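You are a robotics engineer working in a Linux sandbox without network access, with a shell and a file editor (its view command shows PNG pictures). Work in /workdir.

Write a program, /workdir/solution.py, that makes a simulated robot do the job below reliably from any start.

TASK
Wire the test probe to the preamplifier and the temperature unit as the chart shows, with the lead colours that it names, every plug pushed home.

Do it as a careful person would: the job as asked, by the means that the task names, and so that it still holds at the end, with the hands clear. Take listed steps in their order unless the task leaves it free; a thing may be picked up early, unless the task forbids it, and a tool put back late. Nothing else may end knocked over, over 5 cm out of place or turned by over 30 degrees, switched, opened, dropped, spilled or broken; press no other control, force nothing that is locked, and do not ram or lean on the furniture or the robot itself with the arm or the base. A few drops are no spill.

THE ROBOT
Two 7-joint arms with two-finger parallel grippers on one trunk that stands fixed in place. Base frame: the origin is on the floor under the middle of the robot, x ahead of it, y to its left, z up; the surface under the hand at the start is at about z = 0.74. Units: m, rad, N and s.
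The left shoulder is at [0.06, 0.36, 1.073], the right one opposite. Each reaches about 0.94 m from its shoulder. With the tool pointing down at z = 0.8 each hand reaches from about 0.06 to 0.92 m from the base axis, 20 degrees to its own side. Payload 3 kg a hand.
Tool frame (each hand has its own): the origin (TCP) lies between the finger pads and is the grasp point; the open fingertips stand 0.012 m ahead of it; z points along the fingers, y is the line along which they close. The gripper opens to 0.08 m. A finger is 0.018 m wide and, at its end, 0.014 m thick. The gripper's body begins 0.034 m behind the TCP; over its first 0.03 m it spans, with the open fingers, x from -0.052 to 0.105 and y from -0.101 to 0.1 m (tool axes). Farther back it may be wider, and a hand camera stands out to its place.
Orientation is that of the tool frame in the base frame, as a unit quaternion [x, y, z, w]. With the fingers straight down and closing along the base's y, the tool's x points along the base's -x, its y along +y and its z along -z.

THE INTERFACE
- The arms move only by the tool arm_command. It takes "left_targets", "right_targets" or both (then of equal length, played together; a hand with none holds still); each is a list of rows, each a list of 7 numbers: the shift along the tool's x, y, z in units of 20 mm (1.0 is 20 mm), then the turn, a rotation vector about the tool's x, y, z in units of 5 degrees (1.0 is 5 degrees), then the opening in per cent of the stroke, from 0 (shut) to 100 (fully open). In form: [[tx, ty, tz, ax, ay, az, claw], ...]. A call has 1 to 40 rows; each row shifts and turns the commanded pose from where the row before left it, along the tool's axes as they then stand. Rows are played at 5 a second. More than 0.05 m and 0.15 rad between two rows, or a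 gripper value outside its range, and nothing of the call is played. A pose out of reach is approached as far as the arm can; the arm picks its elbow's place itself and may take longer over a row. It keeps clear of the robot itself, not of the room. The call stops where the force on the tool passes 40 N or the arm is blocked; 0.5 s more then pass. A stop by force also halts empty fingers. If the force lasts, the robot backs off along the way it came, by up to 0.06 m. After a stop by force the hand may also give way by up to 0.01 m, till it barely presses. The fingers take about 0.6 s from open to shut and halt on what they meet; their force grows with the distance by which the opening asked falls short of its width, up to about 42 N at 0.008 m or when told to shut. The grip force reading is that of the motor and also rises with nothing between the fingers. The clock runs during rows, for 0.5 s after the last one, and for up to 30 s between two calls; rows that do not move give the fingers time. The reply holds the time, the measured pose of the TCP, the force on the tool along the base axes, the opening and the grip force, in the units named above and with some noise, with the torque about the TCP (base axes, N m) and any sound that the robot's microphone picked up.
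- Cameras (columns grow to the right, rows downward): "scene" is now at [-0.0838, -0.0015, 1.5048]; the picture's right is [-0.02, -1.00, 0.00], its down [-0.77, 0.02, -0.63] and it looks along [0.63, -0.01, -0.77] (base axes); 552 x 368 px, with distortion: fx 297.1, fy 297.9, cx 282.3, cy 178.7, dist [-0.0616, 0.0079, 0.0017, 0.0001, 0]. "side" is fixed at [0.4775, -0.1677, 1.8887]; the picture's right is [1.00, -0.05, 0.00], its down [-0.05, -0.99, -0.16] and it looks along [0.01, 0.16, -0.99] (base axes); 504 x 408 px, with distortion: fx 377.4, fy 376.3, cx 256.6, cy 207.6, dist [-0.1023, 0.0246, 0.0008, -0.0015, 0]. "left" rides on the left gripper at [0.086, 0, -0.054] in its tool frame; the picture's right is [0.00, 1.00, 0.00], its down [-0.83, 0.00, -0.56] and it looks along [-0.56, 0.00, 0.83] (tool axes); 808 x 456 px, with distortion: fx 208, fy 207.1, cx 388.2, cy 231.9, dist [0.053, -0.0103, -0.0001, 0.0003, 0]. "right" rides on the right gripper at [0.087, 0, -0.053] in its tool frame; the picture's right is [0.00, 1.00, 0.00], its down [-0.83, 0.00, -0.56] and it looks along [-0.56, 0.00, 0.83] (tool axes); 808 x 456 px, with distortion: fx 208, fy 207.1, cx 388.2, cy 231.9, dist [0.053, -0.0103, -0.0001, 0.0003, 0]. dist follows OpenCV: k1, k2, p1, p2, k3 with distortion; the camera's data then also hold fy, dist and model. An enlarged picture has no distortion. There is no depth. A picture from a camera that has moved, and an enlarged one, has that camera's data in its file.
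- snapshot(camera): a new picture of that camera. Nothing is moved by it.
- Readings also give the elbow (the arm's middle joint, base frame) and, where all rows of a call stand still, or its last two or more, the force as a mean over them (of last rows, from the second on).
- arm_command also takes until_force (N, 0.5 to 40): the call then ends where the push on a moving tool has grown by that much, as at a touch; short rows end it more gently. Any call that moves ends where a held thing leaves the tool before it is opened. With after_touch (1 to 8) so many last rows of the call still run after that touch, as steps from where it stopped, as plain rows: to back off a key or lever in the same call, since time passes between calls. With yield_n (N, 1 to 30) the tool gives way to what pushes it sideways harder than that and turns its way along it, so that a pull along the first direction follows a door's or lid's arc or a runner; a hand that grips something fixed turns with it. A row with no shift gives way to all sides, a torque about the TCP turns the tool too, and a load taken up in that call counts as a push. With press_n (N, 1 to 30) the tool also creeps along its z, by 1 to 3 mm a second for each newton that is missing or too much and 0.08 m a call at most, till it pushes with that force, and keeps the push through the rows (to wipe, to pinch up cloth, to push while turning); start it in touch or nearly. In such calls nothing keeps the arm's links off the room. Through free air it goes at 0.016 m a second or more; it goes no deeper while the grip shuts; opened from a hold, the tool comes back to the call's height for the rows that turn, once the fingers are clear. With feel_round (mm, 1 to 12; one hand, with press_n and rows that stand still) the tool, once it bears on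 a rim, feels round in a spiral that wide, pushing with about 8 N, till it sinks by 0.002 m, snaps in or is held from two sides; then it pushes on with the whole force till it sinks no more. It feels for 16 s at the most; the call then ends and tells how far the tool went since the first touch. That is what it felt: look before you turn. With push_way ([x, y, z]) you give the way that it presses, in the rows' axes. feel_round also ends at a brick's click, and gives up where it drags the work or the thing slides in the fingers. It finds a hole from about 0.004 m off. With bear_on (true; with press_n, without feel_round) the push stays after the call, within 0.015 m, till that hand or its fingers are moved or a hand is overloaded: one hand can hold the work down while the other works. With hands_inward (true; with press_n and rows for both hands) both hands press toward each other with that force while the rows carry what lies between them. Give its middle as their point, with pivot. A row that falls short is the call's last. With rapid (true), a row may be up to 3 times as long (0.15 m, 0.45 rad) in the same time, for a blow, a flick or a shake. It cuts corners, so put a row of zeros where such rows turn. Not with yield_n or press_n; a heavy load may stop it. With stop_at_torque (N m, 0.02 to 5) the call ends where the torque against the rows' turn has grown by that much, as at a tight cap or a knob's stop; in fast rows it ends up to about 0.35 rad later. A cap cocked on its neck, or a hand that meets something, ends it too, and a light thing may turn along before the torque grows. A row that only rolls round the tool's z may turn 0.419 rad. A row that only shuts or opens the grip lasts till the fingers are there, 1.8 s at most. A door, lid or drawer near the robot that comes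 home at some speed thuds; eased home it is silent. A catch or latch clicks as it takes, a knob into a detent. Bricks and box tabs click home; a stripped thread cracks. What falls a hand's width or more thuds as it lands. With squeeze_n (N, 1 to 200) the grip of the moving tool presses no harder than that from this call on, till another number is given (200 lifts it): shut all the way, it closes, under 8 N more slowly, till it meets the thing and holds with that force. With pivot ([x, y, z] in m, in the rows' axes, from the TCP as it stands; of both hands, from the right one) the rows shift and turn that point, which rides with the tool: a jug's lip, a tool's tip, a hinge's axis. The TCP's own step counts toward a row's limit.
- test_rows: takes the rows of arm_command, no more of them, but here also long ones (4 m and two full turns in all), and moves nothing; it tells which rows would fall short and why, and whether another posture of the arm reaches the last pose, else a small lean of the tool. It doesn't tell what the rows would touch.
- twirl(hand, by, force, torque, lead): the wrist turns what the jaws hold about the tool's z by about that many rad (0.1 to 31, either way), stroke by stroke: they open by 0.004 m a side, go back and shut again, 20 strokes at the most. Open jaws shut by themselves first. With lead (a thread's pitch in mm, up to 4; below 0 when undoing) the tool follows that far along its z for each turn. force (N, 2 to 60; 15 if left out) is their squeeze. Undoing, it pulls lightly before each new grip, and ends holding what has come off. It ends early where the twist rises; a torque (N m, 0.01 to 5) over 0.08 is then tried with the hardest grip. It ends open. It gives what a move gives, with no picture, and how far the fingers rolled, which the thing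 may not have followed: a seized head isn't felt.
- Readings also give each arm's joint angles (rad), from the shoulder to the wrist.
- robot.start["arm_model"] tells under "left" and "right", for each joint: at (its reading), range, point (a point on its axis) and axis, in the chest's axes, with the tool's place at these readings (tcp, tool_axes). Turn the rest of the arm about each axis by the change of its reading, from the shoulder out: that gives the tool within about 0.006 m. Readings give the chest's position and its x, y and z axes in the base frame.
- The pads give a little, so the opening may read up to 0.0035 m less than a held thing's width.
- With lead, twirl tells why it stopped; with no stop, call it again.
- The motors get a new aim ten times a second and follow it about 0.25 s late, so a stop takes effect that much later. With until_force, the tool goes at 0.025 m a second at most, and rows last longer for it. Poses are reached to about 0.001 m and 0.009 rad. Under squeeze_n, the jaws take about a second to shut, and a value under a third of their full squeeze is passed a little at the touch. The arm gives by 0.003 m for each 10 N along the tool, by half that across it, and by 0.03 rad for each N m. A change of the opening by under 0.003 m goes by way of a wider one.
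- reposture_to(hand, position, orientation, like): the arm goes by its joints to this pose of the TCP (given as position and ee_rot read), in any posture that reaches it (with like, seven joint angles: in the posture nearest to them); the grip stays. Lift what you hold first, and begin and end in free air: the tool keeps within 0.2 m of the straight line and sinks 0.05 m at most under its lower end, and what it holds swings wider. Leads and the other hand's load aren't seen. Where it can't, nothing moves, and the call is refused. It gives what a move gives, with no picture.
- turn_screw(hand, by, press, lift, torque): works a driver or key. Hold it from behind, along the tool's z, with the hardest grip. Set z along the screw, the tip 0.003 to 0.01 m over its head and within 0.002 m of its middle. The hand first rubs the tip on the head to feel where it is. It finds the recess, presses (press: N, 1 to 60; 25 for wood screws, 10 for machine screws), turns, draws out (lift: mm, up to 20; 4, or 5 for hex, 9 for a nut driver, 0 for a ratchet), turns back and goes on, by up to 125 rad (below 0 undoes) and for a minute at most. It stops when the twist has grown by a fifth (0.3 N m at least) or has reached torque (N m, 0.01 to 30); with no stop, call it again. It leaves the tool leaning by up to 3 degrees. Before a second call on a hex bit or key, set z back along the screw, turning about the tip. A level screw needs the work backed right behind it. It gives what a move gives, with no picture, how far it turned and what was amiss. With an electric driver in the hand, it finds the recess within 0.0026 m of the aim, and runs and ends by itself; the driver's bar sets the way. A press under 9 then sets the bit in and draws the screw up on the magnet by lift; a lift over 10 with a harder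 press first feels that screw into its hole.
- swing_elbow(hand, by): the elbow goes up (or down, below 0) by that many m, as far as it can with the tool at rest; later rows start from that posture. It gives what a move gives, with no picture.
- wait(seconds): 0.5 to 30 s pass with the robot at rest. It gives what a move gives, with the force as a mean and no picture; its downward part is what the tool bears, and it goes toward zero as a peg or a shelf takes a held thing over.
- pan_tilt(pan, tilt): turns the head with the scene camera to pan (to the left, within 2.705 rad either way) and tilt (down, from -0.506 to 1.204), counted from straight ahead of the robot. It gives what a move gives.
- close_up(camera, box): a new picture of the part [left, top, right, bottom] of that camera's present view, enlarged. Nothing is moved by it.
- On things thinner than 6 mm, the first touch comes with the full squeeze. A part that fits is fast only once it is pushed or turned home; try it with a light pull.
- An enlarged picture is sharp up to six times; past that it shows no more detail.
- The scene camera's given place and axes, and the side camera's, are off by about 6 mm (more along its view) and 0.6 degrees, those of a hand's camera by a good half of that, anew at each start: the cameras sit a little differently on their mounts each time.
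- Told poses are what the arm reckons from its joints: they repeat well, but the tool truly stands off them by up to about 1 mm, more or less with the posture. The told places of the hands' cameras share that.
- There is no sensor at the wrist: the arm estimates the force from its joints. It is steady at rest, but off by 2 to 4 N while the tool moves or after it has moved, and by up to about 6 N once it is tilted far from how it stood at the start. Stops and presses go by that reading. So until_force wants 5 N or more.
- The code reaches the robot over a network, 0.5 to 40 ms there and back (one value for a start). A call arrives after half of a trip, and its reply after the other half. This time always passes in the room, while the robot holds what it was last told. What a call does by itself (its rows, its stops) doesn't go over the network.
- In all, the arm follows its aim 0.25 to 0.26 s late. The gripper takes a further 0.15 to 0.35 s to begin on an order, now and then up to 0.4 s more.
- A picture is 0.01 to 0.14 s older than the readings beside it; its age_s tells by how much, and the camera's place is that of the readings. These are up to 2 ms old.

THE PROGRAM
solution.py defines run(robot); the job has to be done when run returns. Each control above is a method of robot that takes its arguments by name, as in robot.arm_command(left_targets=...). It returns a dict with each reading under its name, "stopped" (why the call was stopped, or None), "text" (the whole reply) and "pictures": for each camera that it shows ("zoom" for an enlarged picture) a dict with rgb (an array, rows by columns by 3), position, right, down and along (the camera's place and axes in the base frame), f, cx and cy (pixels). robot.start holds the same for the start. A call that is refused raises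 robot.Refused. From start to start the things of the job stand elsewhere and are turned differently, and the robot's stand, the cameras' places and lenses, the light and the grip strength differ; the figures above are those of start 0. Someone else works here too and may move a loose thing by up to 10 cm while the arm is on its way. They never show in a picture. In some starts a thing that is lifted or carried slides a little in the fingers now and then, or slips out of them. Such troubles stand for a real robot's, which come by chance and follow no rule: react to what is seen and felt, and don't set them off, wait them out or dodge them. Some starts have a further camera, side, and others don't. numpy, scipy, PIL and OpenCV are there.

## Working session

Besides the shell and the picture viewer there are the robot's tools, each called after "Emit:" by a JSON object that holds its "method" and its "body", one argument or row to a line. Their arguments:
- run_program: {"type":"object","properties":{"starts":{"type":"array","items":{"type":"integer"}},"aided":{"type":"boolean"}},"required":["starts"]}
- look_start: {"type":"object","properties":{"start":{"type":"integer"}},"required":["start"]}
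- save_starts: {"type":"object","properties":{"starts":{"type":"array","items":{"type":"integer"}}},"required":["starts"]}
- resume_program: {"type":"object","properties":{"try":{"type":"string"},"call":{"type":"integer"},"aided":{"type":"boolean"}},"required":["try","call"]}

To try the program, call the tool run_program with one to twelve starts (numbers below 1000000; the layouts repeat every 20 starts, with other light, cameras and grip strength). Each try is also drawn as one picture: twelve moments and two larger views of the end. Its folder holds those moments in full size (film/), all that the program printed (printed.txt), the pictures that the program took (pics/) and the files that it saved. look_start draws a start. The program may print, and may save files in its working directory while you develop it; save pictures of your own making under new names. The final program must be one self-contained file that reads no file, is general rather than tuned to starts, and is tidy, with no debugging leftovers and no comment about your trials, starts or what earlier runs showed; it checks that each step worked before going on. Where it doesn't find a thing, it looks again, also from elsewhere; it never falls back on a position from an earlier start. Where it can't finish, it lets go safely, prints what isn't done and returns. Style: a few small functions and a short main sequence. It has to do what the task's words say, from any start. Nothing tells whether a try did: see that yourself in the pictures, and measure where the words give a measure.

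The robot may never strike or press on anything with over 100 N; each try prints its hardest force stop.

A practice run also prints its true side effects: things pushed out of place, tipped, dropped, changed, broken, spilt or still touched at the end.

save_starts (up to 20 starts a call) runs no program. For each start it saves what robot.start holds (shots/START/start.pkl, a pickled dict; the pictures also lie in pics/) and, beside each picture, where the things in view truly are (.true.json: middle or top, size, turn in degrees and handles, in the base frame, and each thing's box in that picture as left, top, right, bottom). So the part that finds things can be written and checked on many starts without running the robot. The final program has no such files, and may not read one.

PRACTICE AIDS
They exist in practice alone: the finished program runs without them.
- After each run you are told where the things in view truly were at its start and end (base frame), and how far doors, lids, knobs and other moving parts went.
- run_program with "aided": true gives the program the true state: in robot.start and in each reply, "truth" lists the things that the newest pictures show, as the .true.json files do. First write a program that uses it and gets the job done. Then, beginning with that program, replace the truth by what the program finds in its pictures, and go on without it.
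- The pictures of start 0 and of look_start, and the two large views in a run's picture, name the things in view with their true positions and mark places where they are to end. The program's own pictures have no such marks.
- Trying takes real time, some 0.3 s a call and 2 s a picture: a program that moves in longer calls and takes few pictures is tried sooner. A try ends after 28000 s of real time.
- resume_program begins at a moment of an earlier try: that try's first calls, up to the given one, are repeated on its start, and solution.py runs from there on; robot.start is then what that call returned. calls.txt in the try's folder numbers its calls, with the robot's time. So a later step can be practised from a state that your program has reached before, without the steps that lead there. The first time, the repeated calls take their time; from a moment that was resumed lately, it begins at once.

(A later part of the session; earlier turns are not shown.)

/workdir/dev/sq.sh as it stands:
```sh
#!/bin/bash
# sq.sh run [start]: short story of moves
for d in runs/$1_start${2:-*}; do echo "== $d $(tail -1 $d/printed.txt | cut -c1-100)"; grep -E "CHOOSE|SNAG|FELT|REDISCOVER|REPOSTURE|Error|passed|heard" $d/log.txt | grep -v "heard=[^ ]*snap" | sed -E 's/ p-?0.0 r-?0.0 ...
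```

```bash
cd /workdir && cat src/c_chart.py src/d_plugs.py src/e_plan.py
```

```text
# ---------------------------------------------------------------- the chart

def standard(ink):
    """A word's picture brought to a standard size in several slightly different ways, as unit vectors."""
    moments = cv2.moments(ink)
    x, y, wide, high = (moments[name] / moments["m00"] for name in ("m10", "m01", "mu20", "mu02"))
    wide, high = 2.1 * np.sqrt(wide), 2.1 * np.sqrt(high)
    ways = []
    for left, right in product((0.96, 1, 1.04), repeat=2):
        warp = np.array([[(left + right) * wide / 120, 0, x - left * wide], [0, high / 20, y - high]])
        word = cv2.warpAffine(ink, warp, (121, 41), flags=cv2.INTER_LINEAR | cv2.WARP_INVERSE_MAP)
        word = cv2.GaussianBlur(word, (0, 0), 2).ravel()
        ways.append((word - word.mean()) / norm(word - word.mean()))
    return np.array(ways)


def words(grey):
    """The words in one line of print, dark on light or light on dark."""
    shade = np.log(cv2.GaussianBlur(grey, (0, 0), 0.8) + 20)
    shade *= np.sign(np.mean((shade - cv2.blur(shade, (41, 41))) ** 3))
    ink = cv2.morphologyEx(shade, cv2.MORPH_TOPHAT, cv2.getStructuringElement(cv2.MORPH_ELLIPSE, (17, 17)))
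    ink = np.clip(ink / np.percentile(ink, 99) - 0.25, 0, 0.4)
    rows, columns = np.flatnonzero((ink > 0.15).sum(1) > 3), np.flatnonzero((ink > 0.15).sum(0) > 1)
    spans = np.split(columns, np.flatnonzero(np.diff(columns) > 0.36 * len(rows)) + 1)
    found = [standard(ink[:, span[0]:span[-1] + 1].copy()) for span in spans if len(span) > 6]
    if not found:
        raise Snag("a line of print is blank")
    return found


def cells(grey):
    """The corners of each outlined cell in an upright picture, clockwise from the top left."""
    paper = np.uint8(grey > 0.88 * cv2.blur(grey, (25, 25)))
    for outline in cv2.findContours(paper, cv2.RETR_LIST, cv2.CHAIN_APPROX_NONE)[0]:
        x, y = outline[:, 0].T
        corners = np.float32(outline[[np.argmin(x + y), np.argmax(x - y), np.argmax(x + y), np.argmin(x - y)], 0])
        width, height = norm(corners[1] - corners[0]), norm(corners[3] - corners[0])
        area = cv2.contourArea(corners)
        if 30 < height < width / 2 and abs(cv2.contourArea(outline, oriented=True) + area) < 0.15 * area:
            yield corners


def cell_words(grey, corners):
    width, height = int(norm(corners[1] - corners[0])), int(norm(corners[3] - corners[0]))
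    upright = cv2.getPerspectiveTransform(corners, np.float32([[0, 0], [width, 0], [width, height], [0, height]]))
    return words(cv2.warpPerspective(grey, upright, (width, height))[4:-4, 3:-3])


def chart_rows(view, sheet):
    """For each colour of bar, the words in the two cells that the bar joins."""
    grey = view.flat(view.grey, sheet, 0.7, 0.45, 0.0006)
    tints = {colour: view.flat(view.tint(colour), sheet, 0.7, 0.45, 0.0006) for colour in HUES}
    rows, found = {}, list(cells(grey))
    for left, right, colour in product(found, found, HUES):
        x, y = np.linspace(left[1:3].mean(0), right[[0, 3]].mean(0), 12)[2:-2].astype(int).T
        if x[-1] > x[0] and tints[colour][y, x].min() > 0.2:
            rows[colour] = cell_words(grey, left), cell_words(grey, right)
    return rows


def name_sockets(rows, boxes):
    """The socket that each cell names: its last word is a label, the one before ends a box's title."""
    sockets = [(box, y) for box in boxes for y in box.offsets]
    names = [(words(box.cut(0, TITLE_Z, BOX_WIDTH[box.count] - 0.008, 0.021))[-1],
              words(box.cut(y, LABEL_Z, SOCKET_PITCH[box.count] - 0.002, 0.023))[-1]) for box, y in sockets]
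    named = {}
    for colour, cell in [(colour, cell) for colour, row in rows.items() for cell in row if len(cell) > 1]:
        likeness = [(cell[-2] @ title.T).max() + (cell[-1] @ label.T).max() for title, label in names]
        second, best = np.argsort(likeness)[-2:]
        #D log('name', colour, best, likeness[best], likeness[second])
        if likeness[best] > max(1.45, likeness[second] + 0.04):
            named[best] = Socket(*sockets[best], colour)
    if len(named) != 2 * len(HUES):
        raise Snag("the chart's names do not match the labels")
    return list(named.values())


def read_chart(hands, boxes):
    """The sockets to be wired. The chart is looked for behind one box after another."""
    for height, box in product((1.22, 1.15), boxes):
        x, y = spot(box.pose)[:2]
        sheet, hand = frame(x + 0.27, y, 0.94, pitch=-30), nearer_hand(hands, box.pose)
        hand.travel(frame(x - 0.03, y, height, pitch=25))
        view = hand.look(place(sheet, lattice([0], [-0.3, 0.3], [-0.16, 0.16])))
        park(hand)
        try:
            return name_sockets(chart_rows(view, sheet), boxes)
        except Snag:
            study_face(hands, box, aside=0.03)
    raise Snag("the chart could not be read")


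# ---------------------------------------------------------------- seeing plugs and cables

def plug_outline(plug, eye):
    """Points on the outline of a plug's coloured part as seen from eye, and the ways outward, in the plug's axes."""
    sight = place(inv(plug), eye)[0]
    sight /= norm(sight)
    axis = np.array([1.0, 0, 0])
    side = np.cross(axis, sight) / norm(np.cross(axis, sight))
    bulge, ahead, slant = np.cross(axis, side) * np.sign(sight[0]), np.cross(sight, side), abs(sight[0])
    edges = [(x * axis + sign * RADIUS * side, sign * side)
             for x in np.linspace(REAR, FRONT, 2 + round(7 * norm(sight[1:]))) for sign in (-1, 1)]
    edges += [((REAR - back) * axis + sign * (0.0057 - 0.18 * back) * side, sign * side)
              for back in np.linspace(0.003, 0.012, 4) for sign in (-1, 1) if back * norm(sight[1:]) > RADIUS * slant]
    for angle, (x, sign) in product(np.radians(np.arange(18, 180, 12)), ((FRONT, 1), (REAR, -1))):
        if sign > 0 or abs(np.cos(angle)) > 0.65:
            way = slant * np.cos(angle) * side + sign * np.sin(angle) * ahead
            edges.append((x * axis + RADIUS * (np.cos(angle) * side + sign * np.sin(angle) * bulge), way / norm(way)))
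    return np.swapaxes(edges, 0, 1)


def edge_contrast(view, image, plug, poses, gaps):
    """For each of the poses near plug: by how much the image is stronger inside the outline than outside."""
    points, ways = plug_outline(plug, spot(view.pose))
    return np.mean([view.sample(image, place(poses, points - gap * ways))
                    - view.sample(image, place(poses, points + gap * ways)) for gap in gaps], axis=(0, 2))


def fit_plug(views, colour, plug, spread, pivot=0.0):
    """The pose near plug whose outline best fits the views, and its contrast.

    Spread is the doubt in x, y, z, yaw and pitch; the turns are about a point that far ahead of the middle.
    """
    tints = [cv2.GaussianBlur(view.tint(colour), (0, 0), 1) for view in views]

    def moved(trials):
        return plug @ frame(pivot) @ frame(*trials.T) @ frame(-pivot)

    def contrast(trials):
        poses = moved(trials)
        return np.mean([edge_contrast(view, tint, plug, poses, gaps) for view, tint in zip(views, tints)], axis=0)

    for gaps, scale in (((0.001, 0.002, 0.004), 1), ((0.0004, 0.0008, 0.0016), 0.4)):
        best, score = search(contrast, scale * np.array(spread), rounds=10)
        plug = moved(best)
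    return plug, score


def from_above(view, colour, middle, size):
    """A colour's tint on a level square, a millimetre to the pixel, and all turns of a pose at one of its pixels."""
    above = frame(*middle, pitch=-90)
    plan = view.flat(view.tint(colour), above, size, size, 0.001)
    return plan, lambda pixel: frame(*place(above, [0, *(len(plan) // 2 - pixel) * 0.001])[0], np.arange(0, 360, 5))


def loose_plugs(view, colour, middle, size):
    """Plugs of a colour that lie within a square of the table, as (contrast, pose)."""
    plan, turns_at = from_above(view, colour, [*middle[:2], PLUG_Z], size)
    solid = np.uint8(cv2.GaussianBlur(plan, (0, 0), 1.2) > 0.25)
    cores = cv2.erode(solid, cv2.getStructuringElement(cv2.MORPH_ELLIPSE, (11, 11)))
    _, _, stats, centres = cv2.connectedComponentsWithStats(cores)
    found = []
    for centre in centres[1:][stats[1:, cv2.CC_STAT_AREA] < 700]:
        turns = turns_at(centre)
        along = view.share(colour, turns, np.linspace(-0.026, -0.012, 8), [-0.002, 0, 0.002])
        beyond = view.share(colour, turns, [0.015, 0.021], [-0.004, 0.004])
        plug, score = max((fit_plug([view], colour, turns[np.argmax(along - beyond)] @ frame(yaw=flip) @ frame(0.003),
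                                    [0.003, 0.002, 0, 8, 0]) for flip in (0, 180)), key=lambda fit: fit[1])
        #D log('cand', colour, pp(plug), score)
        if score > 0.125:
            found.append((score, plug))
    return found


def mark_pin(view, colour, plug):
    """Count a plug's bare metal end as part of its lead in a view."""
    ends = view.pixels(place(plug, lattice([FRONT, TIP], [0], [0]))).astype(int).tolist()
    cv2.line(view.tint(colour), *ends, 1, round(RADIUS * view.lens[0, 0] / norm(spot(plug) - spot(view.pose))))


def cable_pieces(view, colour, middle, size):
    """Poses along the straight pieces of a colour's cable within a square of the table."""
    plan, turns_at = from_above(view, colour, [*middle[:2], CABLE_Z], size)
    plan, length, found = cv2.GaussianBlur(plan, (0, 0), 1.5), np.linspace(-0.014, 0.014, 15), []
    while plan.max() > 0.2:
        pixel = cv2.minMaxLoc(plan)[3]
        cv2.circle(plan, pixel, 12, 0, cv2.FILLED)
        turns = turns_at(np.array(pixel))
        contrast = view.share(colour, turns, length, [0]) - 2 * view.share(colour, turns, length, [-0.006, 0.006])
        if contrast.max() > 0.25:
            found.append(turns[np.argmax(contrast)])
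    return found


def follow_cable(view, colour, plug):
    """The cable behind a loose plug, as (length of cable up to there, pose), as far as it can be followed."""
    pose = plug @ frame(-0.025)
    for slack in np.arange(0.035, 0.13, 0.01):
        steps = raised(pose, np.interp(slack, [0.03, 0.07], [PLUG_Z, CABLE_Z])) @ frame(yaw=np.arange(-36, 37, 3))
        contrast = view.share(colour, steps, np.linspace(-0.018, -0.004, 8), [0])
        if contrast.max() < 0.15:
            return
        pose = steps[np.argmax(contrast)] @ frame(-0.01)
        yield slack, pose

# ---------------------------------------------------------------- planning

HAND_HULL = np.vstack([
    lattice([-0.022, 0, 0.022], np.linspace(-0.102, 0.102, 25), [0.034]),               # body
    lattice([-0.032, 0, 0.032], np.linspace(-0.102, 0.102, 25), [0.07, 0.11]),
    lattice([0.03, 0.041, 0.052], [-0.016, 0, 0.016], [0.0465, 0.082]),                 # plug of the gripper's cable
    lattice([-0.11, -0.096, -0.078, -0.05], [-0.012, 0.012], [0.052, 0.08]),            # camera
    lattice([-0.045, 0, 0.045], [-0.045, 0, 0.045], [0.12, 0.16, 0.2]),                 # wrist
    lattice([-0.009, 0.009], [-0.027, 0, 0.027], [-0.011, 0, 0.007]),                   # fingers
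    lattice([-0.01, 0.01], [-0.039, 0.039], [0.023, 0.034])])
GRIP = frame(-0.009, 0, 0.0076, pitch=TILT)       # the hand's pose in the axes of the plug that it holds
LONG_GRIP = frame(-0.014, 0, 0.0078, pitch=28)    # less firm, but it keeps the hand farther from the boxes
UPRIGHT = frame(z=TABLE + 0.0128 - PLUG_Z)        # the same for a cable
RAKE = frame(0.014, 0, 0.0078, pitch=28)          # shut fingers set down beyond a cable, to drag it
LOOKOUTS = (0.14, 0.21), (0.17, 0.14), (0.12, 0.27)   # over the table: how far from the boxes, and how far aside


@dataclass
class Bench:
    hands: list
    boxes: list
    sockets: list
    views: list = field(default_factory=list)       # the latest pictures of the table
    setbacks: list = field(default_factory=list)    # places at which a grasp came to nothing
    moves: list = field(default_factory=list)       # the grasps made so far
    landings: list = field(default_factory=list)    # where plugs were to be laid down, as (colour, place)
    snags: int = 0

    @property
    def front(self):
        return min(box.pose[0, 3] for box in self.boxes)

    def view_of(self, pose):
        return min(self.views, key=lambda view: norm(spot(view.pose) - spot(pose)))

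    def clearance(self, points):
        """The least distance from the points to the boxes, a column on each, and the plugs that are in."""
        solids = [(socket.pose @ frame(-0.035), (0.035, 0.012, RADIUS)) for socket in self.sockets if socket.wired]
        for box in self.boxes:
            middle = box.pose @ frame(BOX_DEPTH / 2)
            solids += [(middle, (BOX_DEPTH / 2, BOX_WIDTH[box.count] / 2, BOX_TOP - SOCKET_Z)),
                       (middle, (0.042, 0.04, 0.24))]
        gaps = [np.abs(place(inv(pose), points.reshape(-1, 3))) - half for pose, half in solids]
        return min((norm(np.maximum(gap, 0), axis=1) + np.minimum(gap.max(1), 0)).min() for gap in gaps)

    def room(self, *poses):
        return self.clearance(place(np.array(poses), HAND_HULL))

    def open_sockets(self, colour):
        return [socket for socket in self.sockets if socket.colour == colour and not socket.wired]

    def failures(self, grasp):
        return sum(norm(point - spot(grasp.part)) < 0.02 for point in self.setbacks)

    def anchors(self, colour):
        return [spot(socket.pose) for socket in self.sockets if socket.colour == colour and socket.wired]


@dataclass(eq=False)
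class Grasp:
    """A way to take a lead: by a plug's barrel, or by its cable if there is slack."""
    colour: str
    part: np.ndarray                      # the pose of what is taken
    grip: np.ndarray                      # the hand's pose in its axes
    skew: float = 0.0                     # by how much the closing fingers turn it
    slack: float = 0.0                    # the length of cable between the fingers and the plug

    @property
    def thickness(self):
        """What the opening reads once it is held."""
        return 0.0032 if self.slack else 0.0146

    @property
    def pose(self):
        aim = raised(self.part, PLUG_Z) if self.slack else self.part @ frame(0.00008 * abs(self.skew))
        return aim @ frame(*spot(self.grip), self.skew, slope(self.grip))

    @property
    def opening(self):
        skew = np.radians(abs(self.skew))
        return self.thickness / np.cos(skew) + 0.018 * np.tan(skew) + (0.015 if self.slack else 0.009)

    def laying(self, plug):
        """The hand's pose with the lead lying straight behind a plug."""
        return plug @ frame(-self.slack) @ self.grip

    def clutter(self, view, colours=HUES):
        """The share of the fingers' ground on which the view shows something of these leads that is not to be taken."""
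        half = self.opening / 2 + 0.014
        ground = frame(*spot(self.pose)[:2], TABLE + 0.004, heading(self.pose))
        points = place(ground, lattice(np.linspace(-0.008, 0.014, 12), np.linspace(-half, half, 27), [0]))[None]
        own = np.abs(place(inv(self.part), points[0])[:, 1]) < self.thickness / 2 + 0.006
        return np.mean(np.any([(view.sample(view.tint(colour), points)[0] > 0.25) & ~(own & (colour == self.colour))
                               for colour in colours], axis=0))


def backed(pose, socket, distance):
    return frame(*(-distance * socket.pose[:3, 0])) @ pose


def strain(hand, pose):
    """How awkward a pose is for an arm, by how far it stretches or folds it."""
    reach = norm(place(pose, [0, 0, 0.21])[0, :2] - [0.06, 0.36 * hand.outward])
    return reach / 2 + 20 * max(reach - 0.68, 0) + 100 * max((0.35 if pose[2, 0] > 0.1 else 0.27) - reach, 0)


def stance(bench, socket, grip):
    """The hand's pose with the held plug home, rolled about the pin as the neighbours ask, and the room left."""
    bench, options = replace(bench, sockets=[other for other in bench.sockets if other is not socket]), []
    for roll in range(-40, 41, 2):
        home = socket.pose @ frame(-HOME, roll=roll) @ grip
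        ready = backed(home, socket, 0.022)
        room = bench.room(raised(ready), *between(raised(ready), ready, 0.015, 1), backed(home, socket, 0.011), home)
        room = min(room, place(home, HAND_HULL)[:, 2].min() - TABLE - 0.002, 0.008)
        options.append((room - 0.00002 * abs(roll), home, room))
    return max(options, key=lambda option: option[0])[1:]


def grip_for(bench, socket):
    return GRIP if stance(bench, socket, GRIP)[1] > 0.005 else LONG_GRIP


def look_down(bench, back, aside):
    """Look at the table from above with both hands. Gives the loose plugs and the pieces of cable."""
    middle = np.mean([box.pose[1, 3] for box in bench.boxes])
    bench.views, plugs, pieces = [], [], []
    park(*bench.hands)
    for hand in bench.hands:
        x, y = bench.front - back, middle + aside * hand.outward
        hand.travel(frame(x, y, 1.0, pitch=-8))
        view = hand.look(lattice([x - 0.19, x + 0.2], [y - 0.3, y + 0.3], [TABLE]))
        park(hand)
        bench.views.append(view)
        for colour in filter(bench.open_sockets, HUES):
            pieces += [(colour, pose) for pose in cable_pieces(view, colour, [x, y], 0.44)]
            for score, pose in loose_plugs(view, colour, [x, y], 0.64):
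                if bench.clearance(np.linspace(spot(pose), spot(view.pose), 70)) > 0.003:
                    plugs.append((0.4 * abs(pose[1, 3] - y) - score, colour, pose))
    distinct = []
    for _, colour, pose in sorted(plugs, key=lambda plug: plug[0]):
        gaps = [norm(spot(seen) - spot(pose)) for other, seen in distinct if other == colour]
        if len(gaps) < len(bench.open_sockets(colour)) and min(gaps, default=1) > 0.02:
            distinct.append((colour, pose))
    for view, (colour, pose) in product(bench.views, distinct):
        mark_pin(view, colour, pose)
    #D log('SURVEY', ' '.join(c[0] + pp(p)[:-11] + ')' for c, p in distinct), len(pieces))
    return distinct, pieces


def survey(bench):
    """What lies on the table; it is looked at again from elsewhere if a half-wired lead shows no loose plug."""
    for turn in range(2):
        plugs, pieces = look_down(bench, *LOOKOUTS[(bench.snags + turn) % len(LOOKOUTS)])
        if all(colour in dict(plugs) for colour in HUES if len(bench.open_sockets(colour)) == 1):
            break
    return plugs, pieces


def priority(bench, colour, plugs):
    """Leads are finished one by one, first those that the others would come to cover or to shut in.

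    One that gives trouble has to wait.
    """
    sockets = bench.open_sockets(colour)
    turn = 0.5 * sum(move.colour == colour for move in bench.moves)
    if len(sockets) < 2:
        return turn - 10
    spans = [[socket.pose[1, 3] for socket in bench.open_sockets(other)] for other in HUES if other != colour]
    covers = [sum(min(span) - 0.03 < plug[1, 3] < max(span) + 0.03 for span in spans if span)
              for other, plug in plugs if other == colour]
    full = replace(bench, sockets=[replace(other, wired=other.colour != colour) for other in bench.sockets])
    shut_in = any(stance(full, socket, LONG_GRIP)[1] < 0.003 for socket in sockets)
    return turn + 2 * min(socket.pose[1, 3] for socket in sockets) - 0.4 * np.mean(covers or 0) - 0.6 * shut_in


def trouble(bench, grasp):
    """How much is to be feared of taking a lead from the table in this way."""
    room = bench.room(grasp.pose)
    if room < 0.005:
        return np.inf
    clutter = grasp.clutter(bench.view_of(grasp.part))
    twist = abs(grasp.skew) / 100 + max(abs(grasp.skew) - 30, 0) / 10 + max(abs(heading(grasp.pose)) - 40, 0) / 80
    return 2 * bench.failures(grasp) + twist + 25 * clutter + 40 * max(clutter - 0.04, 0) + 150 * max(0.013 - room, 0)


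def wirings(bench, plugs):
    """Ways to take a plug to a socket, as (cost, hand, grasp, socket)."""
    for colour, pose in plugs:
        for socket in bench.open_sockets(colour):
            grip = grip_for(bench, socket)
            home = socket.pose @ frame(-HOME) @ grip
            for skew in range(-45, 46, 15):
                grasp = Grasp(colour, pose, grip, skew)
                risk = trouble(bench, grasp)
                for hand in bench.hands:
                    yield risk + strain(hand, grasp.pose) + strain(hand, home), hand, grasp, socket


def shifts(bench, plugs, pieces):
    """Ways to take a cable, best just behind a loose plug, and lay it down better, as (cost, hand, grasp, None)."""
    found = [(2 + 15 * abs(slack - 0.065), Grasp(colour, pose, UPRIGHT, slack=slack)) for colour, plug in plugs
             for slack, pose in follow_cable(bench.view_of(plug), colour, plug) if slack > 0.05]
    found += [(5, Grasp(colour, pose @ frame(yaw=flip), UPRIGHT, slack=0.12))
              for (colour, pose), flip in product(pieces, (0, 180)) if not bench.anchors(colour)]
    for doubt, grasp in found:
        repeats = sum(move.colour == grasp.colour and move.slack > 0 for move in bench.moves)
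        risk = doubt + trouble(bench, grasp) + repeats
        for hand in bench.hands:
            yield risk + 2 * strain(hand, grasp.pose), hand, grasp, None


def rakes(bench, pieces, takeable):
    """Ways to drag a lead away from the boxes, urgent if it cannot be taken there, as (cost, hand, grasp, None)."""
    for colour, piece in pieces:
        grasp, back = Grasp(colour, frame(*spot(piece)), RAKE, slack=0.12), bench.front - piece[0, 3]
        if back < 0.15 and not bench.anchors(colour):
            risk = (9 if colour in takeable else -14) + trouble(bench, grasp) + 3 * abs(piece[0, 0]) + 10 * back
            for hand in bench.hands:
                yield risk + 2 * strain(hand, grasp.pose), hand, grasp, None


def grasp_in(bench, socket):
    """The way to take the plug that is in a socket."""
    grip = grip_for(bench, socket)
    return Grasp(socket.colour, stance(bench, socket, grip)[0] @ inv(grip), grip)


def restarts(bench):
    """Ways to draw out the plug of a half-wired lead and begin that lead anew, as (cost, hand, grasp, socket)."""
    for socket in bench.sockets:
        if socket.wired and bench.open_sockets(socket.colour):
            grasp = grasp_in(bench, socket)
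            risk = 4.5 + 3 * sum(norm(spot(move.part) - spot(grasp.part)) < 0.02 for move in bench.moves)
            for hand in bench.hands:
                yield risk + 2 * strain(hand, grasp.pose), hand, grasp, socket


def free_place(bench, hand, grasp, aim, anchor=None):
    """A clear place on the table for a plug that is to go to the point aim, with the lead's other end at anchor.

    If a half-wired lead has to be laid anew, places that did not serve it before are avoided.
    """
    tried = [point for colour, point in bench.landings if colour == grasp.colour and bench.anchors(colour)]
    ends = [box.pose[1, 3] + side * BOX_WIDTH[box.count] / 2 for box in bench.boxes for side in (-1, 1)]
    ground = lattice(np.linspace(-0.05, 0.04, 31), np.linspace(-0.054, 0.054, 37), [-0.005, 0.03])
    weights = np.exp(-((ground[:, 0] + 0.005) / 0.035) ** 2 - (ground[:, 1] / 0.04) ** 2)

    def cost(pose):
        view, points = bench.view_of(pose), place(pose, ground)[None]
        crowd = sum(view.sample(view.tint(other), points)[0] > 0.25 for other in HUES if other != grasp.colour)
        total = 25 * crowd @ weights / weights.sum() + 30 * max(0.09 - bench.clearance(spot(pose)), 0)
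        total += 2 * norm(spot(pose) - aim) + strain(hand, frame(0.03) @ pose @ GRIP)
        total += min(strain(other, pose @ GRIP) for other in bench.hands)
        total += sum(np.exp(-(norm(spot(pose) - point) / 0.04) ** 2) for point in tried)
        if anchor is not None:
            aside, straight = pose[1, 3] - anchor[1], max(grasp.slack, 0.05)
            length = straight + norm(spot(pose @ frame(-straight)) - anchor)
            total += 40 * max(0.08 + grasp.slack / 3 - abs(aside), length - 0.39, 0)
            total += 6 * abs(aim[1] - anchor[1]) * (aside * (aim[1] - anchor[1]) < 0)
        return total

    backs = np.arange(0.07, min(0.171, 0.22 - grasp.slack), 0.02)
    places = lattice(bench.front - backs, np.arange(min(ends), max(ends), 0.015), [PLUG_Z])
    best = min(frame(*places.T), key=cost)
    #D log('PLACE', grasp.colour, pp(best), cost(best))
    return best


def draw_out_way(grasp, landing, end):
    """The hand's stations for lifting a whole lead clear, and laying its hanging plug down straight at landing."""
    x, y = spot(landing)[:2]
    behind = max(x - 0.06, 0.4)
    points = [(*spot(grasp.pose)[:2], HANGING), (x + 0.09, y, HANGING), (x + 0.09, y, HANGING - 0.06),
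              (behind, y, HANGING - 0.18), (behind, (y + end[1]) / 2, HANGING - 0.3)]
    return [frame(*point, pitch=max(slope(grasp.grip), TILT)) for point in points]


def choose(bench, plugs, pieces):
    """The cheapest move that an arm can reach, as (hand, grasp, socket, place to lay down, way to draw out)."""
    turns = {colour: priority(bench, colour, plugs) for colour in HUES}
    options = [option for option in (*wirings(bench, plugs), *shifts(bench, plugs, pieces), *restarts(bench))
               if option[0] < np.inf]
    options += rakes(bench, pieces, {grasp.colour for _, _, grasp, _ in options})
    for cost, hand, grasp, socket in sorted(options, key=lambda option: option[0] + turns[option[2].colour])[:60]:
        approach = raised(grasp.pose, OVERHEAD), grasp.pose
        if cost == np.inf or not hand.reaches(*approach):
            continue
        if grasp.grip is RAKE:
            #D log('CHOOSE', cost, hand.side, 'RAKE', grasp.colour, pp(grasp.part), 'room', bench.room(grasp.pose), 'clutter', grasp.clutter(bench.view_of(grasp.part)))
            return hand, grasp, None
        goals = sorted(bench.open_sockets(grasp.colour), key=lambda goal: -hand.outward * goal.pose[1, 3])
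        first = socket or goals[0]
        rest = None if socket else free_place(bench, hand, grasp, spot(first.pose), *bench.anchors(grasp.colour))
        end = ([before(socket.pose), stance(bench, socket, grasp.grip)[0]] if socket
               else [raised(grasp.laying(rest)), grasp.laying(rest)])
        landings = [free_place(bench, hand, grasp, spot(goal.pose), spot(end[-1]))
                    for goal in goals if goal is not first]
        way = [station for landing in landings for station in draw_out_way(grasp, landing, spot(end[-1]))]
        if hand.reaches(*approach, raised(grasp.pose), *way, *end):
            bench.landings += [(grasp.colour, spot(pose)) for pose in (rest, *landings) if pose is not None]
            #D log('CHOOSE', cost + turns[grasp.colour], hand.side, f'cable{grasp.slack:.3f}' if grasp.slack else 'RESTART' if socket.wired else 'LONG' if grasp.grip is LONG_GRIP else 'plug', grasp.colour, pp(grasp.part), 'skew', grasp.skew, 'clutter', grasp.clutter(bench.view_of(grasp.part)), socket and pp(socket.pose))
            return hand, grasp, socket, rest, way
    raise Snag("no lead can be taken")
```

```bash
cd /workdir && cat src/f_do.py; cat dev/build.py; ls runs | tail -30
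```

```text
# ---------------------------------------------------------------- handling

def around(pose, reach):
    return place(pose, lattice([-reach, reach], [-reach, reach], [0]))


def measure_plug(hand, grasp, upper):
    """The pose of a plug, from a view of it and a second one from lower down."""
    near = [one for one in loose_plugs(upper, grasp.colour, spot(grasp.part), 0.1)
            if norm(spot(one[1]) - spot(grasp.part)) < 0.015 and one[1][:3, 0] @ grasp.part[:3, 0] > 0.9]
    if not near:
        raise Snag("the plug is no longer there")
    grasp.part = max(near, key=lambda one: one[0])[1]
    hand.go(raised(grasp.pose, TABLE + 0.06), until_force=15)
    views = [upper, hand.look(around(grasp.part, 0.03))]
    plug, score = fit_plug(views, grasp.colour, grasp.part, [0.003, 0.001, 0.003, 2, 3])
    #D log('MEASURE', pp(plug), score, 'clutter', grasp.clutter(upper), truth_of(grasp.colour, plug))
    if plug[2, 3] < PLUG_Z + 0.0018 and plug[2, 0] > -0.12:
        plug, score = fit_plug(views, grasp.colour, grasp.part, [0.002, 0.001, 0, 2, 0])
        #D log('FLAT', pp(plug), score, truth_of(grasp.colour, plug))
    if score < 0.2:
        raise Snag("the plug is no longer there")
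    return plug


def measure_cable(grasp, view):
    """The pose of a piece of cable, from a view along it."""
    near = [pose for pose in cable_pieces(view, grasp.colour, spot(grasp.part), 0.03)
            if abs(pose[:3, 0] @ grasp.part[:3, 0]) > 0.8]
    if not near:
        raise Snag("the cable is no longer there")
    piece = min(near, key=lambda pose: norm(spot(pose) - spot(grasp.part)))
    #D log('CABLE', pp(piece))
    return piece @ frame(yaw=180 * (piece[:3, 0] @ grasp.part[:3, 0] < 0))


def holding(hand, grasp):
    return hand.opening == 0 and abs(hand.width - grasp.thickness) < 0.0014


def sink(hand, height):
    """Lower the hand to a height, the last millimetres slowly. Tells whether it got there."""
    for above, step in ((0.003, 0.004), (0, 0.001)):
        if hand.play(between(hand.goal, frame(z=height + above - hand.pose[2, 3]) @ hand.goal, step, 1), until_force=8):
            break
    return hand.pose[2, 3] < height + 0.003


def pick(bench, hand, grasp):
    """Take a plug or a cable from the table and lift it."""
    bench.setbacks.append(spot(grasp.part))
    hand.opening = 0.05
    hand.travel(raised(grasp.pose, OVERHEAD))
    hand.go(raised(grasp.pose))
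    view = hand.look(around(grasp.part, 0.045))
    #D log('CLUTTER', grasp.clutter(view))
    fixed = [colour for colour in HUES if colour != grasp.colour and bench.anchors(colour)]
    if grasp.clutter(view) > 0.045 * min(bench.failures(grasp), 3) or grasp.clutter(view, fixed) > 0.045:
        raise Snag("another lead is in the way of the fingers")
    grasp.part = measure_cable(grasp, view) if grasp.slack else measure_plug(hand, grasp, view)
    if bench.room(grasp.pose) < 0.002:
        raise Snag("there is no room for the hand")
    hand.opening = grasp.opening
    hand.go(frame(z=0.02) @ grasp.pose, step=0.01, until_force=15)
    hand.settle(frame(z=0.02) @ grasp.pose)
    if not sink(hand, grasp.pose[2, 3]):
        raise Snag("something is in the way of the fingers")
    hand.set_fingers(0)
    if not holding(hand, grasp):
        raise Snag("the fingers did not close on the one thing")
    hand.carry(raised(hand.goal))
    bench.setbacks.pop()


def rake(bench, hand, grasp):
    """Set the shut fingers down beyond a cable and drag it toward the robot."""
    bench.setbacks.append(spot(grasp.part))
    hand.opening = 0
    hand.travel(raised(grasp.pose, OVERHEAD))
    hand.go(raised(grasp.pose))
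    hand.go(frame(z=0.02) @ grasp.pose, step=0.01, until_force=15)
    sink(hand, grasp.pose[2, 3])
    hand.play(between(hand.goal, frame(-0.1) @ hand.goal, 0.02, 1), until_force=TUG)
    hand.go(raised(hand.goal))


def plug_gap(view, socket):
    """By how much the plug in a socket stands out from home in a view of the face; infinite if none is seen."""
    home = socket.pose @ frame(-HOME)
    plug, score = fit_plug([view], socket.colour, home, [0.004, 0.0005, 0, 1, 0], pivot=HOME + 0.004)
    #D log('SEATED', socket.colour, pp(inv(home) @ plug), score, truth_of(socket.colour, home))
    #D keep(f"seat{DEV['calls']}_{socket.colour}{socket.offset:.3f}", view, home)
    return -(inv(home) @ plug)[0, 3] if score > 0.15 else np.inf


def take_hold(bench, hand, grasp, socket):
    """Close the fingers on the plug that is in a socket. Gives the hand's pose with that plug home."""
    gap = plug_gap(check_box(hand, socket.box, socket.offset), socket)
    home = stance(bench, socket, grasp.grip)[0]
    hold = backed(home, socket, gap if 0.001 < gap < 0.01 else 0.001)
    hand.opening = 0.026
    hand.go(raised(hold @ frame(z=0.025)))
    hand.go(hold @ frame(z=0.025), hold, step=0.01, until_force=TUG)
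    hand.settle(hold)
    hand.set_fingers(0)
    socket.wired, socket.snapped = not hand.empty, False
    if not holding(hand, grasp):
        raise Snag("the fingers did not close on a plug in the socket")
    return home


def draw_plug(hand, socket):
    """Draw the held plug out of its socket and lift it."""
    hand.go(backed(hand.goal, socket, 0.02), step=0.002, until_force=15)
    socket.wired = False
    hand.carry(raised(hand.goal))


def release(hand, opening=0.026):
    """Open the fingers a little and draw them off along their own line, then up."""
    hand.set_fingers(max(opening, hand.width + 0.01, hand.opening))
    clear = hand.goal @ frame(z=0.025)
    hand.go(clear, raised(clear, max(HIGH, clear[2, 3])), step=0.02)


def lay_down(hand, grasp, rest):
    """Bring the held lead's plug down at rest, backing up meanwhile so that it lies straight."""
    pose, drift = grasp.laying(rest), max(grasp.slack - 0.035, 0.03)
    hand.play(between(hand.goal, raised(frame(drift) @ pose, HIGH + grasp.slack / 3), 0.02, 0.1), until_force=TUG)
    hand.play(between(hand.goal, frame(-drift) @ raised(hand.goal, pose[2, 3] + 0.015), 0.02, 1), until_force=TUG)
    sink(hand, pose[2, 3] + 0.001)
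    release(hand, 0.036)


def sight_in(hand, socket, grip, doubt):
    """With the pin before the socket, see how the plug has slipped in the fingers. Gives the grip as it is now.

    With doubt, a slip that is within the error of seeing it is not believed.
    """
    view = hand.look(place(socket.pose, lattice([0], [-0.085, 0.085], [-0.03, 0.04])))
    shade = cv2.GaussianBlur(np.log(view.tint(socket.colour) + 0.08), (0, 0), 1)
    rise, pitch, _ = lattice(np.arange(-0.008, 0.005, 0.00025), range(-12, 25), [0]).T
    slips, plug = frame(REAR, 0, rise, 0, pitch) @ frame(-REAR), hand.pose @ inv(grip)
    contrast = edge_contrast(view, shade, plug, plug @ slips, (0.0004, 0.0008))
    #D log('SIGHT', pp(slips[np.argmax(contrast)]), contrast.max(), 'true in hand', truth_of(socket.colour, plug))
    #D keep(f"sight{DEV['calls']}_{socket.colour}", view, plug)
    if contrast.max() < 0.4:
        raise Snag("the plug has slipped in the fingers")
    tip = slips[np.argmax(contrast)] @ frame(TIP)
    seen, error = np.array([tip[2, 3], slope(tip)]), np.array([0.0012, 2.5])
    rise, pitch = seen - doubt * np.clip(seen, -error, error)
    return frame(TIP) @ inv(frame(TIP, 0, rise, 0, min(pitch, slope(grip) - LEAST_TILT))) @ grip


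def push_home(hand, grasp, socket, home):
    """Push the plug in by small steps, giving way sideways, until it snaps. Tells whether its pin went in."""
    axis, rest, felt = socket.pose[:3, 0], hand.force, False
    for _ in range(40):
        load = hand.force - rest
        push, short = -load @ axis, (spot(home) - spot(hand.pose)) @ axis
        socket.snapped |= "snap" in hand.heard
        #D log('push', round(short * 1000, 1), round(push, 1), np.round(socket.pose[:3, :3].T @ load, 1)[1:], hand.heard)
        if push > 8 and short > 0.0085 and not felt:
            felt = True
            way = axis @ hand.goal[:3, :3] * hand.FLIP
            hand.play([hand.goal] * 2, press_n=9, feel_round=5, push_way=way.tolist())
            #D log('FELT', DEV['text'][-400:])
            hand.goal = hand.pose
            continue
        if push > (10 if socket.snapped or short > 0.0095 else 16) or short < -0.005 or not holding(hand, grasp):
            break
        aside = load + push * axis
        step = axis * (0.002 if push < 6 else 0.001) + 0.0001 * aside * (norm(aside) > 2)
        if hand.play([frame(*step) @ hand.goal] * 3):
            break
    hand.play([backed(hand.goal, socket, max(push, 0) * 0.0003)])
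    return socket.snapped or short < 0.005


def plug_in(bench, hand, grasp, socket):
    """Take the held plug to its socket and push it home, allowing for how it is seen to lie in the fingers.

    One that goes in but does not snap has slid back in them, and is taken hold of afresh.
    """
    for doubt in (True, False):
        check_box(hand, socket.box, socket.offset)
        if not holding(hand, grasp):
            raise Snag("the plug has slipped in the fingers")
        home, planned = stance(bench, socket, grasp.grip)
        ready = backed(home, socket, 0.022)
        hand.carry(raised(ready))
        hand.go(frame(z=0.008) @ ready, step=0.01, until_force=15)
        hand.go(ready, step=0.002, until_force=15)
        home, room = stance(bench, socket, sight_in(hand, socket, grasp.grip, doubt))
        #D log('STANCE', pp(home), room)
        if room < min(planned, 0) - 0.001:
            raise Snag("there is no room for the hand")
        hand.go(backed(home, socket, 0.017), step=0.005)
        hand.settle(backed(home, socket, 0.017))
        hand.play([backed(hand.goal, socket, -0.002)] * 3)
        socket.wired = push_home(hand, grasp, socket, home)
        if socket.wired and not socket.snapped:
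            #D log('RESEAT')
            release(hand)
            push_home(hand, grasp, socket, take_hold(bench, hand, grasp, socket))
        if socket.snapped:
            return release(hand)
        draw_plug(hand, socket)
    raise Snag("the plug did not go in")


def let_go(bench, hand, grasp, socket):
    """After a snag: put down what the hand holds, unless it is in the socket, and get the hand clear."""
    if hand.empty or hand.goal[2, 3] < TABLE + 0.03 or (socket and socket.wired):
        return release(hand)
    hand.play(between(hand.goal, raised(hand.goal, max(hand.goal[2, 3], HIGH)), 0.02, 1), until_force=TUG)
    lay_down(hand, grasp, free_place(bench, hand, grasp, spot(hand.pose), *bench.anchors(grasp.colour)))


def make_move(bench, hand, grasp, socket, rest=None, way=()):
    """Take a lead along a way, then plug it in or, without a socket, lay it down at rest."""
    bench.moves.append(grasp)
    #D DEV['colour'] = grasp.colour
    try:
        if grasp.grip is RAKE:
            return rake(bench, hand, grasp)
        if socket and socket.wired:
            take_hold(bench, hand, grasp, socket)
            draw_plug(hand, socket)
        else:
            pick(bench, hand, grasp)
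        hand.carry(*way)
        #D log('LAID', truths(DEV['colour']))
        if socket:
            plug_in(bench, hand, grasp, socket)
        else:
            lay_down(hand, grasp, rest)
    except Snag:
        let_go(bench, hand, grasp, socket)
        raise


def nudge(bench, socket):
    """Turn a socket's box by a few degrees: shut fingers push the far end of its face back and a little up."""
    box, hand = socket.box, nearer_hand(bench.hands, socket.box.pose)
    box.nudges += 1
    park(*bench.hands)
    check_box(hand, box)
    aside = -np.sign(socket.offset) * (BOX_WIDTH[box.count] / 2 - 0.024)
    ready = box.pose @ frame(-0.025, aside, 0.012, pitch=TILT + 3)
    if bench.room(ready) > 0.005:
        hand.opening = 0
        hand.go(raised(ready))
        hand.go(ready, step=0.01, until_force=15)
        for _ in range(18):
            hand.play([frame(z=0.0008) @ backed(hand.goal, socket, -0.002)] * 3)
        hand.go(ready, raised(ready), step=0.02)
        #D was = box.pose
        check_box(hand, box)
        #D log('NUDGE', pp(was), pp(box.pose), stance(bench, socket, LONG_GRIP)[1])


def make_room(bench):
    """Nudge any box that stands so close to the next that the hand cannot get to one of its sockets."""
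    bare = replace(bench, sockets=[])
    for socket in bench.sockets:
        while not socket.wired and socket.box.nudges < 3 and stance(bare, socket, LONG_GRIP)[1] < 0.003:
            nudge(bench, socket)


def is_home(hand, socket, view):
    """Whether a socket's plug has snapped in and is still seen there, in the view or in a second one."""
    return socket.snapped and (plug_gap(view, socket) < 0.0045
                               or plug_gap(check_box(hand, socket.box, socket.offset), socket) < 0.0045)


def inspect(bench):
    """Look at every socket, and redo the first one whose plug is not home. Tells whether all were."""
    for box in bench.boxes:
        park(*bench.hands)
        hand = nearer_hand(bench.hands, box.pose)
        view = check_box(hand, box)
        for socket in bench.sockets:
            if socket.box is box and not is_home(hand, socket, view):
                make_move(bench, hand, grasp_in(bench, socket), socket)
                return False
    return True


def wire(bench):
    """Make moves until every plug is in and is seen to be home."""
    for _ in range(40):
        try:
            if not all(socket.wired for socket in bench.sockets):
                make_room(bench)
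                make_move(bench, *choose(bench, *survey(bench)))
            elif inspect(bench):
                #D print('wired', _, 'moves', bench.snags, 'snags')
                return
        except Snag as snag:
            #D log('SNAG', snag)
            bench.snags += 1
    loose = [colour for colour in HUES if bench.open_sockets(colour)]
    raise Snag("these leads are not wired: " + ", ".join(loose) if loose else "not every plug was seen home")


def prepare(hands):
    """Set up the cameras, find the boxes and read the chart."""
    for hand in hands:
        hand.travel(frame(0.38, hand.pose[1, 3], 1.12))
    for hand in hands:
        calibrate(hand)
        park(hand)
    boxes = find_boxes(hands)
    return Bench(hands, boxes, read_chart(hands, boxes))


def run(robot):
    hands = [Hand(robot, "left"), Hand(robot, "right")]
    try:
        wire(prepare(hands))
    except Snag as snag:
        print("Not done:", snag)
    for hand in hands:
        with suppress(Snag):
            park(hand)
import sys, re, glob
# build.py [final] [files...]
args = sys.argv[1:]
final = 'final' in args
files = [a for a in args if a.endswith('.py')] or sorted(glob.glob('src/*.py'))
src = ''.join(open(f).read() for f in files)
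if final:
    src = ''.join(l for l in src.splitlines(True) if not l.lstrip().startswith('#D')).rstrip() + '\n'
else:
    src = re.sub(r'^(\s*)#D ', r'\1', src, flags=re.M) + open('dev/tail.py').read()
open('solution.py', 'w').write(src)
print(len(src.splitlines()), 'lines')
030_start56
030_start57
030_start58
030_start59
031_start0
031_start1
031_start10
031_start11
031_start2
031_start3
031_start6
031_start7
031_start8
031_start9
032_start1
033_start1
034_start1
035_start1
036_start101
036_start103
036_start107
036_start110
036_start112
036_start113
036_start114
036_start115
036_start116
036_start117
036_start118
036_start119
```

```bash
cd /workdir && cat dev/x_drop.py; dev/sq.sh 036 116 | grep -v REPO | cut -c1-200 | head -70
```

```text
_carry, _check, _prep = Hand.carry, check_box, prepare
def prepare(hands):
    DEV['rng'] = np.random.default_rng(int(hands[0].robot.start['pictures']['left']['rgb'].sum()))
    DEV['drops'] = 0; DEV['shifts'] = 0
    return _prep(hands)
def carry(self, *stations):
    rng = DEV['rng']
    for station in stations:
        if not self.empty and DEV['drops'] < 3 and rng.random() < 0.06 * norm(spot(station) - spot(self.goal)) / 0.15:
            poses = between(self.goal, station, 0.02, 0.13)
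            _carry(self, poses[rng.integers(len(poses))])
            DEV['drops'] += 1
            self.set_fingers(0.03); self.play([self.goal] * 4); self.set_fingers(0)
            log('DROP', pp(self.pose), self.width)
            raise Snag('dropped')
        _carry(self, station)
Hand.carry = carry
def check_box(hand, box, offset=0.0):
    rng = DEV['rng']
    if DEV['shifts'] < 2 and rng.random() < 0.2:
        DEV['shifts'] += 1
        a, d = rng.uniform(0, 6.28), rng.uniform(0.03, 0.09)
        was = box.pose
        box.pose = box.pose @ frame(min(d * np.cos(a), 0.04), d * np.sin(a), 0, rng.uniform(-15, 15))
        log('SHIFT', pp(was), pp(box.pose))
    return _check(hand, box, offset)
== runs/036_start116 Not done: these leads are not wired: red
[58] CHOOSE -1.101 right plug red (0.613 -0.109 y-10.6) (0.717 -0.322)
[76]    t=133.1 r (0.480 -0.271 1.004 y0.2 p23.0 r-0.0) w=0.029  heard=thud
[77]    t=134.4 r (0.480 -0.271 1.004 y0.2 p23.0 r-0.0) w=0.029  heard=thud, thud
[80] SNAG dropped
[94] CHOOSE -0.361 right plug yellow (0.608 -0.194 y-9.5) (0.725 -0.153)
[150] CHOOSE -8.799 left plug yellow (0.529 0.021 y49.5) (0.709 0.146)
[201] CHOOSE 0.210 right LONG green (0.563 -0.341 y32.4) (0.728 -0.053)
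[215]    t=373.9 r (0.551 -0.349 0.911 y28.8 p27.9 r0.0) w=0.029  heard=thud
[219] SNAG dropped
[237] CHOOSE 0.711 right LONG green (0.576 -0.334 y21.6) (0.728 -0.053)
[258] REDISCOVER (0.726 -0.128)
[296] CHOOSE -5.956 right cable0.085 green (0.574 -0.041 y51.1) None
[328] CHOOSE -7.931 right plug green (0.576 -0.235 y-20.2) (0.712 0.046)
[382] CHOOSE 1.444 left plug blue (0.607 0.236 y20.1) skew -15 (0.726 -0.102)
[437] CHOOSE -8.687 left plug blue (0.527 0.134 y63.6) skew -15 (0.711 0.095)
[451]    t=801.3 l (0.619 0.097 0.898 y8.0 p23.2 r-0.2) w=0.03  heard=thud
[455] SNAG dropped
[471] CHOOSE -3.880 right RESTART blue (0.712 -0.102) clutter 0.083 (0.727 -0.102 0.784 y-1.8)
[479]    t=838.6 r (0.681 -0.101 0.792 y-1.8 p23.2 r0.0) w=0.014  heard=pop
[489] REDISCOVER (0.726 -0.128)
[526] CHOOSE -7.250 left plug blue (0.546 0.099 y71.2) skew -15 (0.711 0.095)
[572] SNAG no lead can be taken
[584] CHOOSE 5.197 right cable0.120 red (0.379 -0.238 y-15.0) None
[590] SNAG the cable is no longer there
[602] SNAG no lead can be taken
[612] SNAG no lead can be taken
[626] CHOOSE 6.805 right cable0.120 red (0.384 -0.047 y-15.0) None
[632] SNAG the cable is no longer there
[646] SNAG no lead can be taken
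[656] SNAG no lead can be taken
[668] CHOOSE 10.198 right cable0.120 red (0.380 -0.238 y-15.0) None
[674] SNAG the cable is no longer there
[686] SNAG no lead can be taken
[696] SNAG no lead can be taken
[708] CHOOSE 11.805 right cable0.120 red (0.383 -0.046 y-15.0) None
[714] SNAG the cable is no longer there
[726] SNAG no lead can be taken
[736] SNAG no lead can be taken
[748] CHOOSE 15.199 right cable0.120 red (0.381 -0.238 y-15.0) None
[754] SNAG the cable is no longer there
[766] SNAG no lead can be taken
[776] SNAG no lead can be taken
[792] CHOOSE 16.806 right cable0.120 red (0.383 -0.045 y-15.0) None
[798] SNAG the cable is no longer there
[810] SNAG no lead can be taken
[820] SNAG no lead can be taken
[834] CHOOSE 20.197 right cable0.120 red (0.380 -0.239 y-15.0) None
[840] SNAG the cable is no longer there
[852] SNAG no lead can be taken
[862] SNAG no lead can be taken
[874] CHOOSE 21.806 right cable0.120 red (0.383 -0.045 y-15.0) None
[880] SNAG the cable is no longer there
[894] SNAG no lead can be taken
[904] SNAG no lead can be taken
[916] CHOOSE 25.305 right cable0.120 red (0.383 -0.046 y-15.0) None
[922] SNAG the cable is no longer there
[934] SNAG no lead can be taken
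[944] SNAG no lead can be taken
[956] CHOOSE 28.806 right cable0.120 red (0.383 -0.045 y-15.0) None
[962] SNAG the cable is no longer there
```

```bash
cd /workdir && ls runs/036_start112 runs/036_start112/film; dev/sq.sh 036 112 | grep -v REPO | cut -c1-200 | tail -30
```

```text
runs/036_start112:
calls.txt
film
film.png
log.txt
pics
printed.txt
rec.pkl
seat551_blue-0.025.view
seat551_green-0.075.view
seat551_yellow0.025.view
seat556_blue0.025.view
seat556_green0.075.view
seat556_red-0.075.view
seat556_yellow-0.025.view
seat561_red0.035.view
sight141_red.view
sight196_blue.view
sight250_blue.view
sight337_green.view
sight387_green.view
sight445_yellow.view
sight526_yellow.view
sight91_red.view
solution.py

runs/036_start112/film:
00_0s.png
01_33s.png
02_72s.png
03_110s.png
04_158s.png
05_220s.png
06_276s.png
07_403s.png
08_500s.png
09_617s.png
10_850s.png
11_917s.png
== runs/036_start112 wired 10 moves 2 snags
[64] CHOOSE -0.823 right LONG red (0.599 0.107 y-9.4) (0.722 -0.025)
[85] REDISCOVER (0.718 0.048)
[123] CHOOSE -8.738 right plug red (0.552 -0.208 y-61.0) skew 15 (0.711 -0.130)
[173] CHOOSE 0.427 left plug blue (0.544 0.283 y-13.4) (0.719 0.275)
[228] CHOOSE -8.933 left plug blue (0.619 0.139 y-24.9) (0.717 0.073)
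[244] REDISCOVER (0.717 0.048)
[283] CHOOSE 0.608 left plug yellow (0.604 0.027 y6.8) (0.714 0.325)
[296]    t=482.2 l (0.595 0.028 0.851 y7.1 p22.9 r-0.0) w=0.029  heard=thud
[300] SNAG dropped
[314] CHOOSE 0.803 left LONG green (0.580 -0.028 y-6.5) (0.723 0.226)
[369] CHOOSE -8.727 left plug green (0.509 0.046 y-59.2) (0.714 0.123)
[422] CHOOSE 1.112 left plug yellow (0.625 0.035 y3.6) (0.714 0.325)
[477] CHOOSE -8.090 left plug yellow (0.490 0.050 y-74.9) skew 30 (0.719 0.024)
[490]    t=819.7 l (0.489 0.057 0.833 y-44.1 p23.0 r0.2) w=0.029  heard=thud
[494] SNAG dropped
[508] CHOOSE -5.566 left plug yellow (0.497 0.037 y-76.3) skew 30 (0.719 0.024)
```

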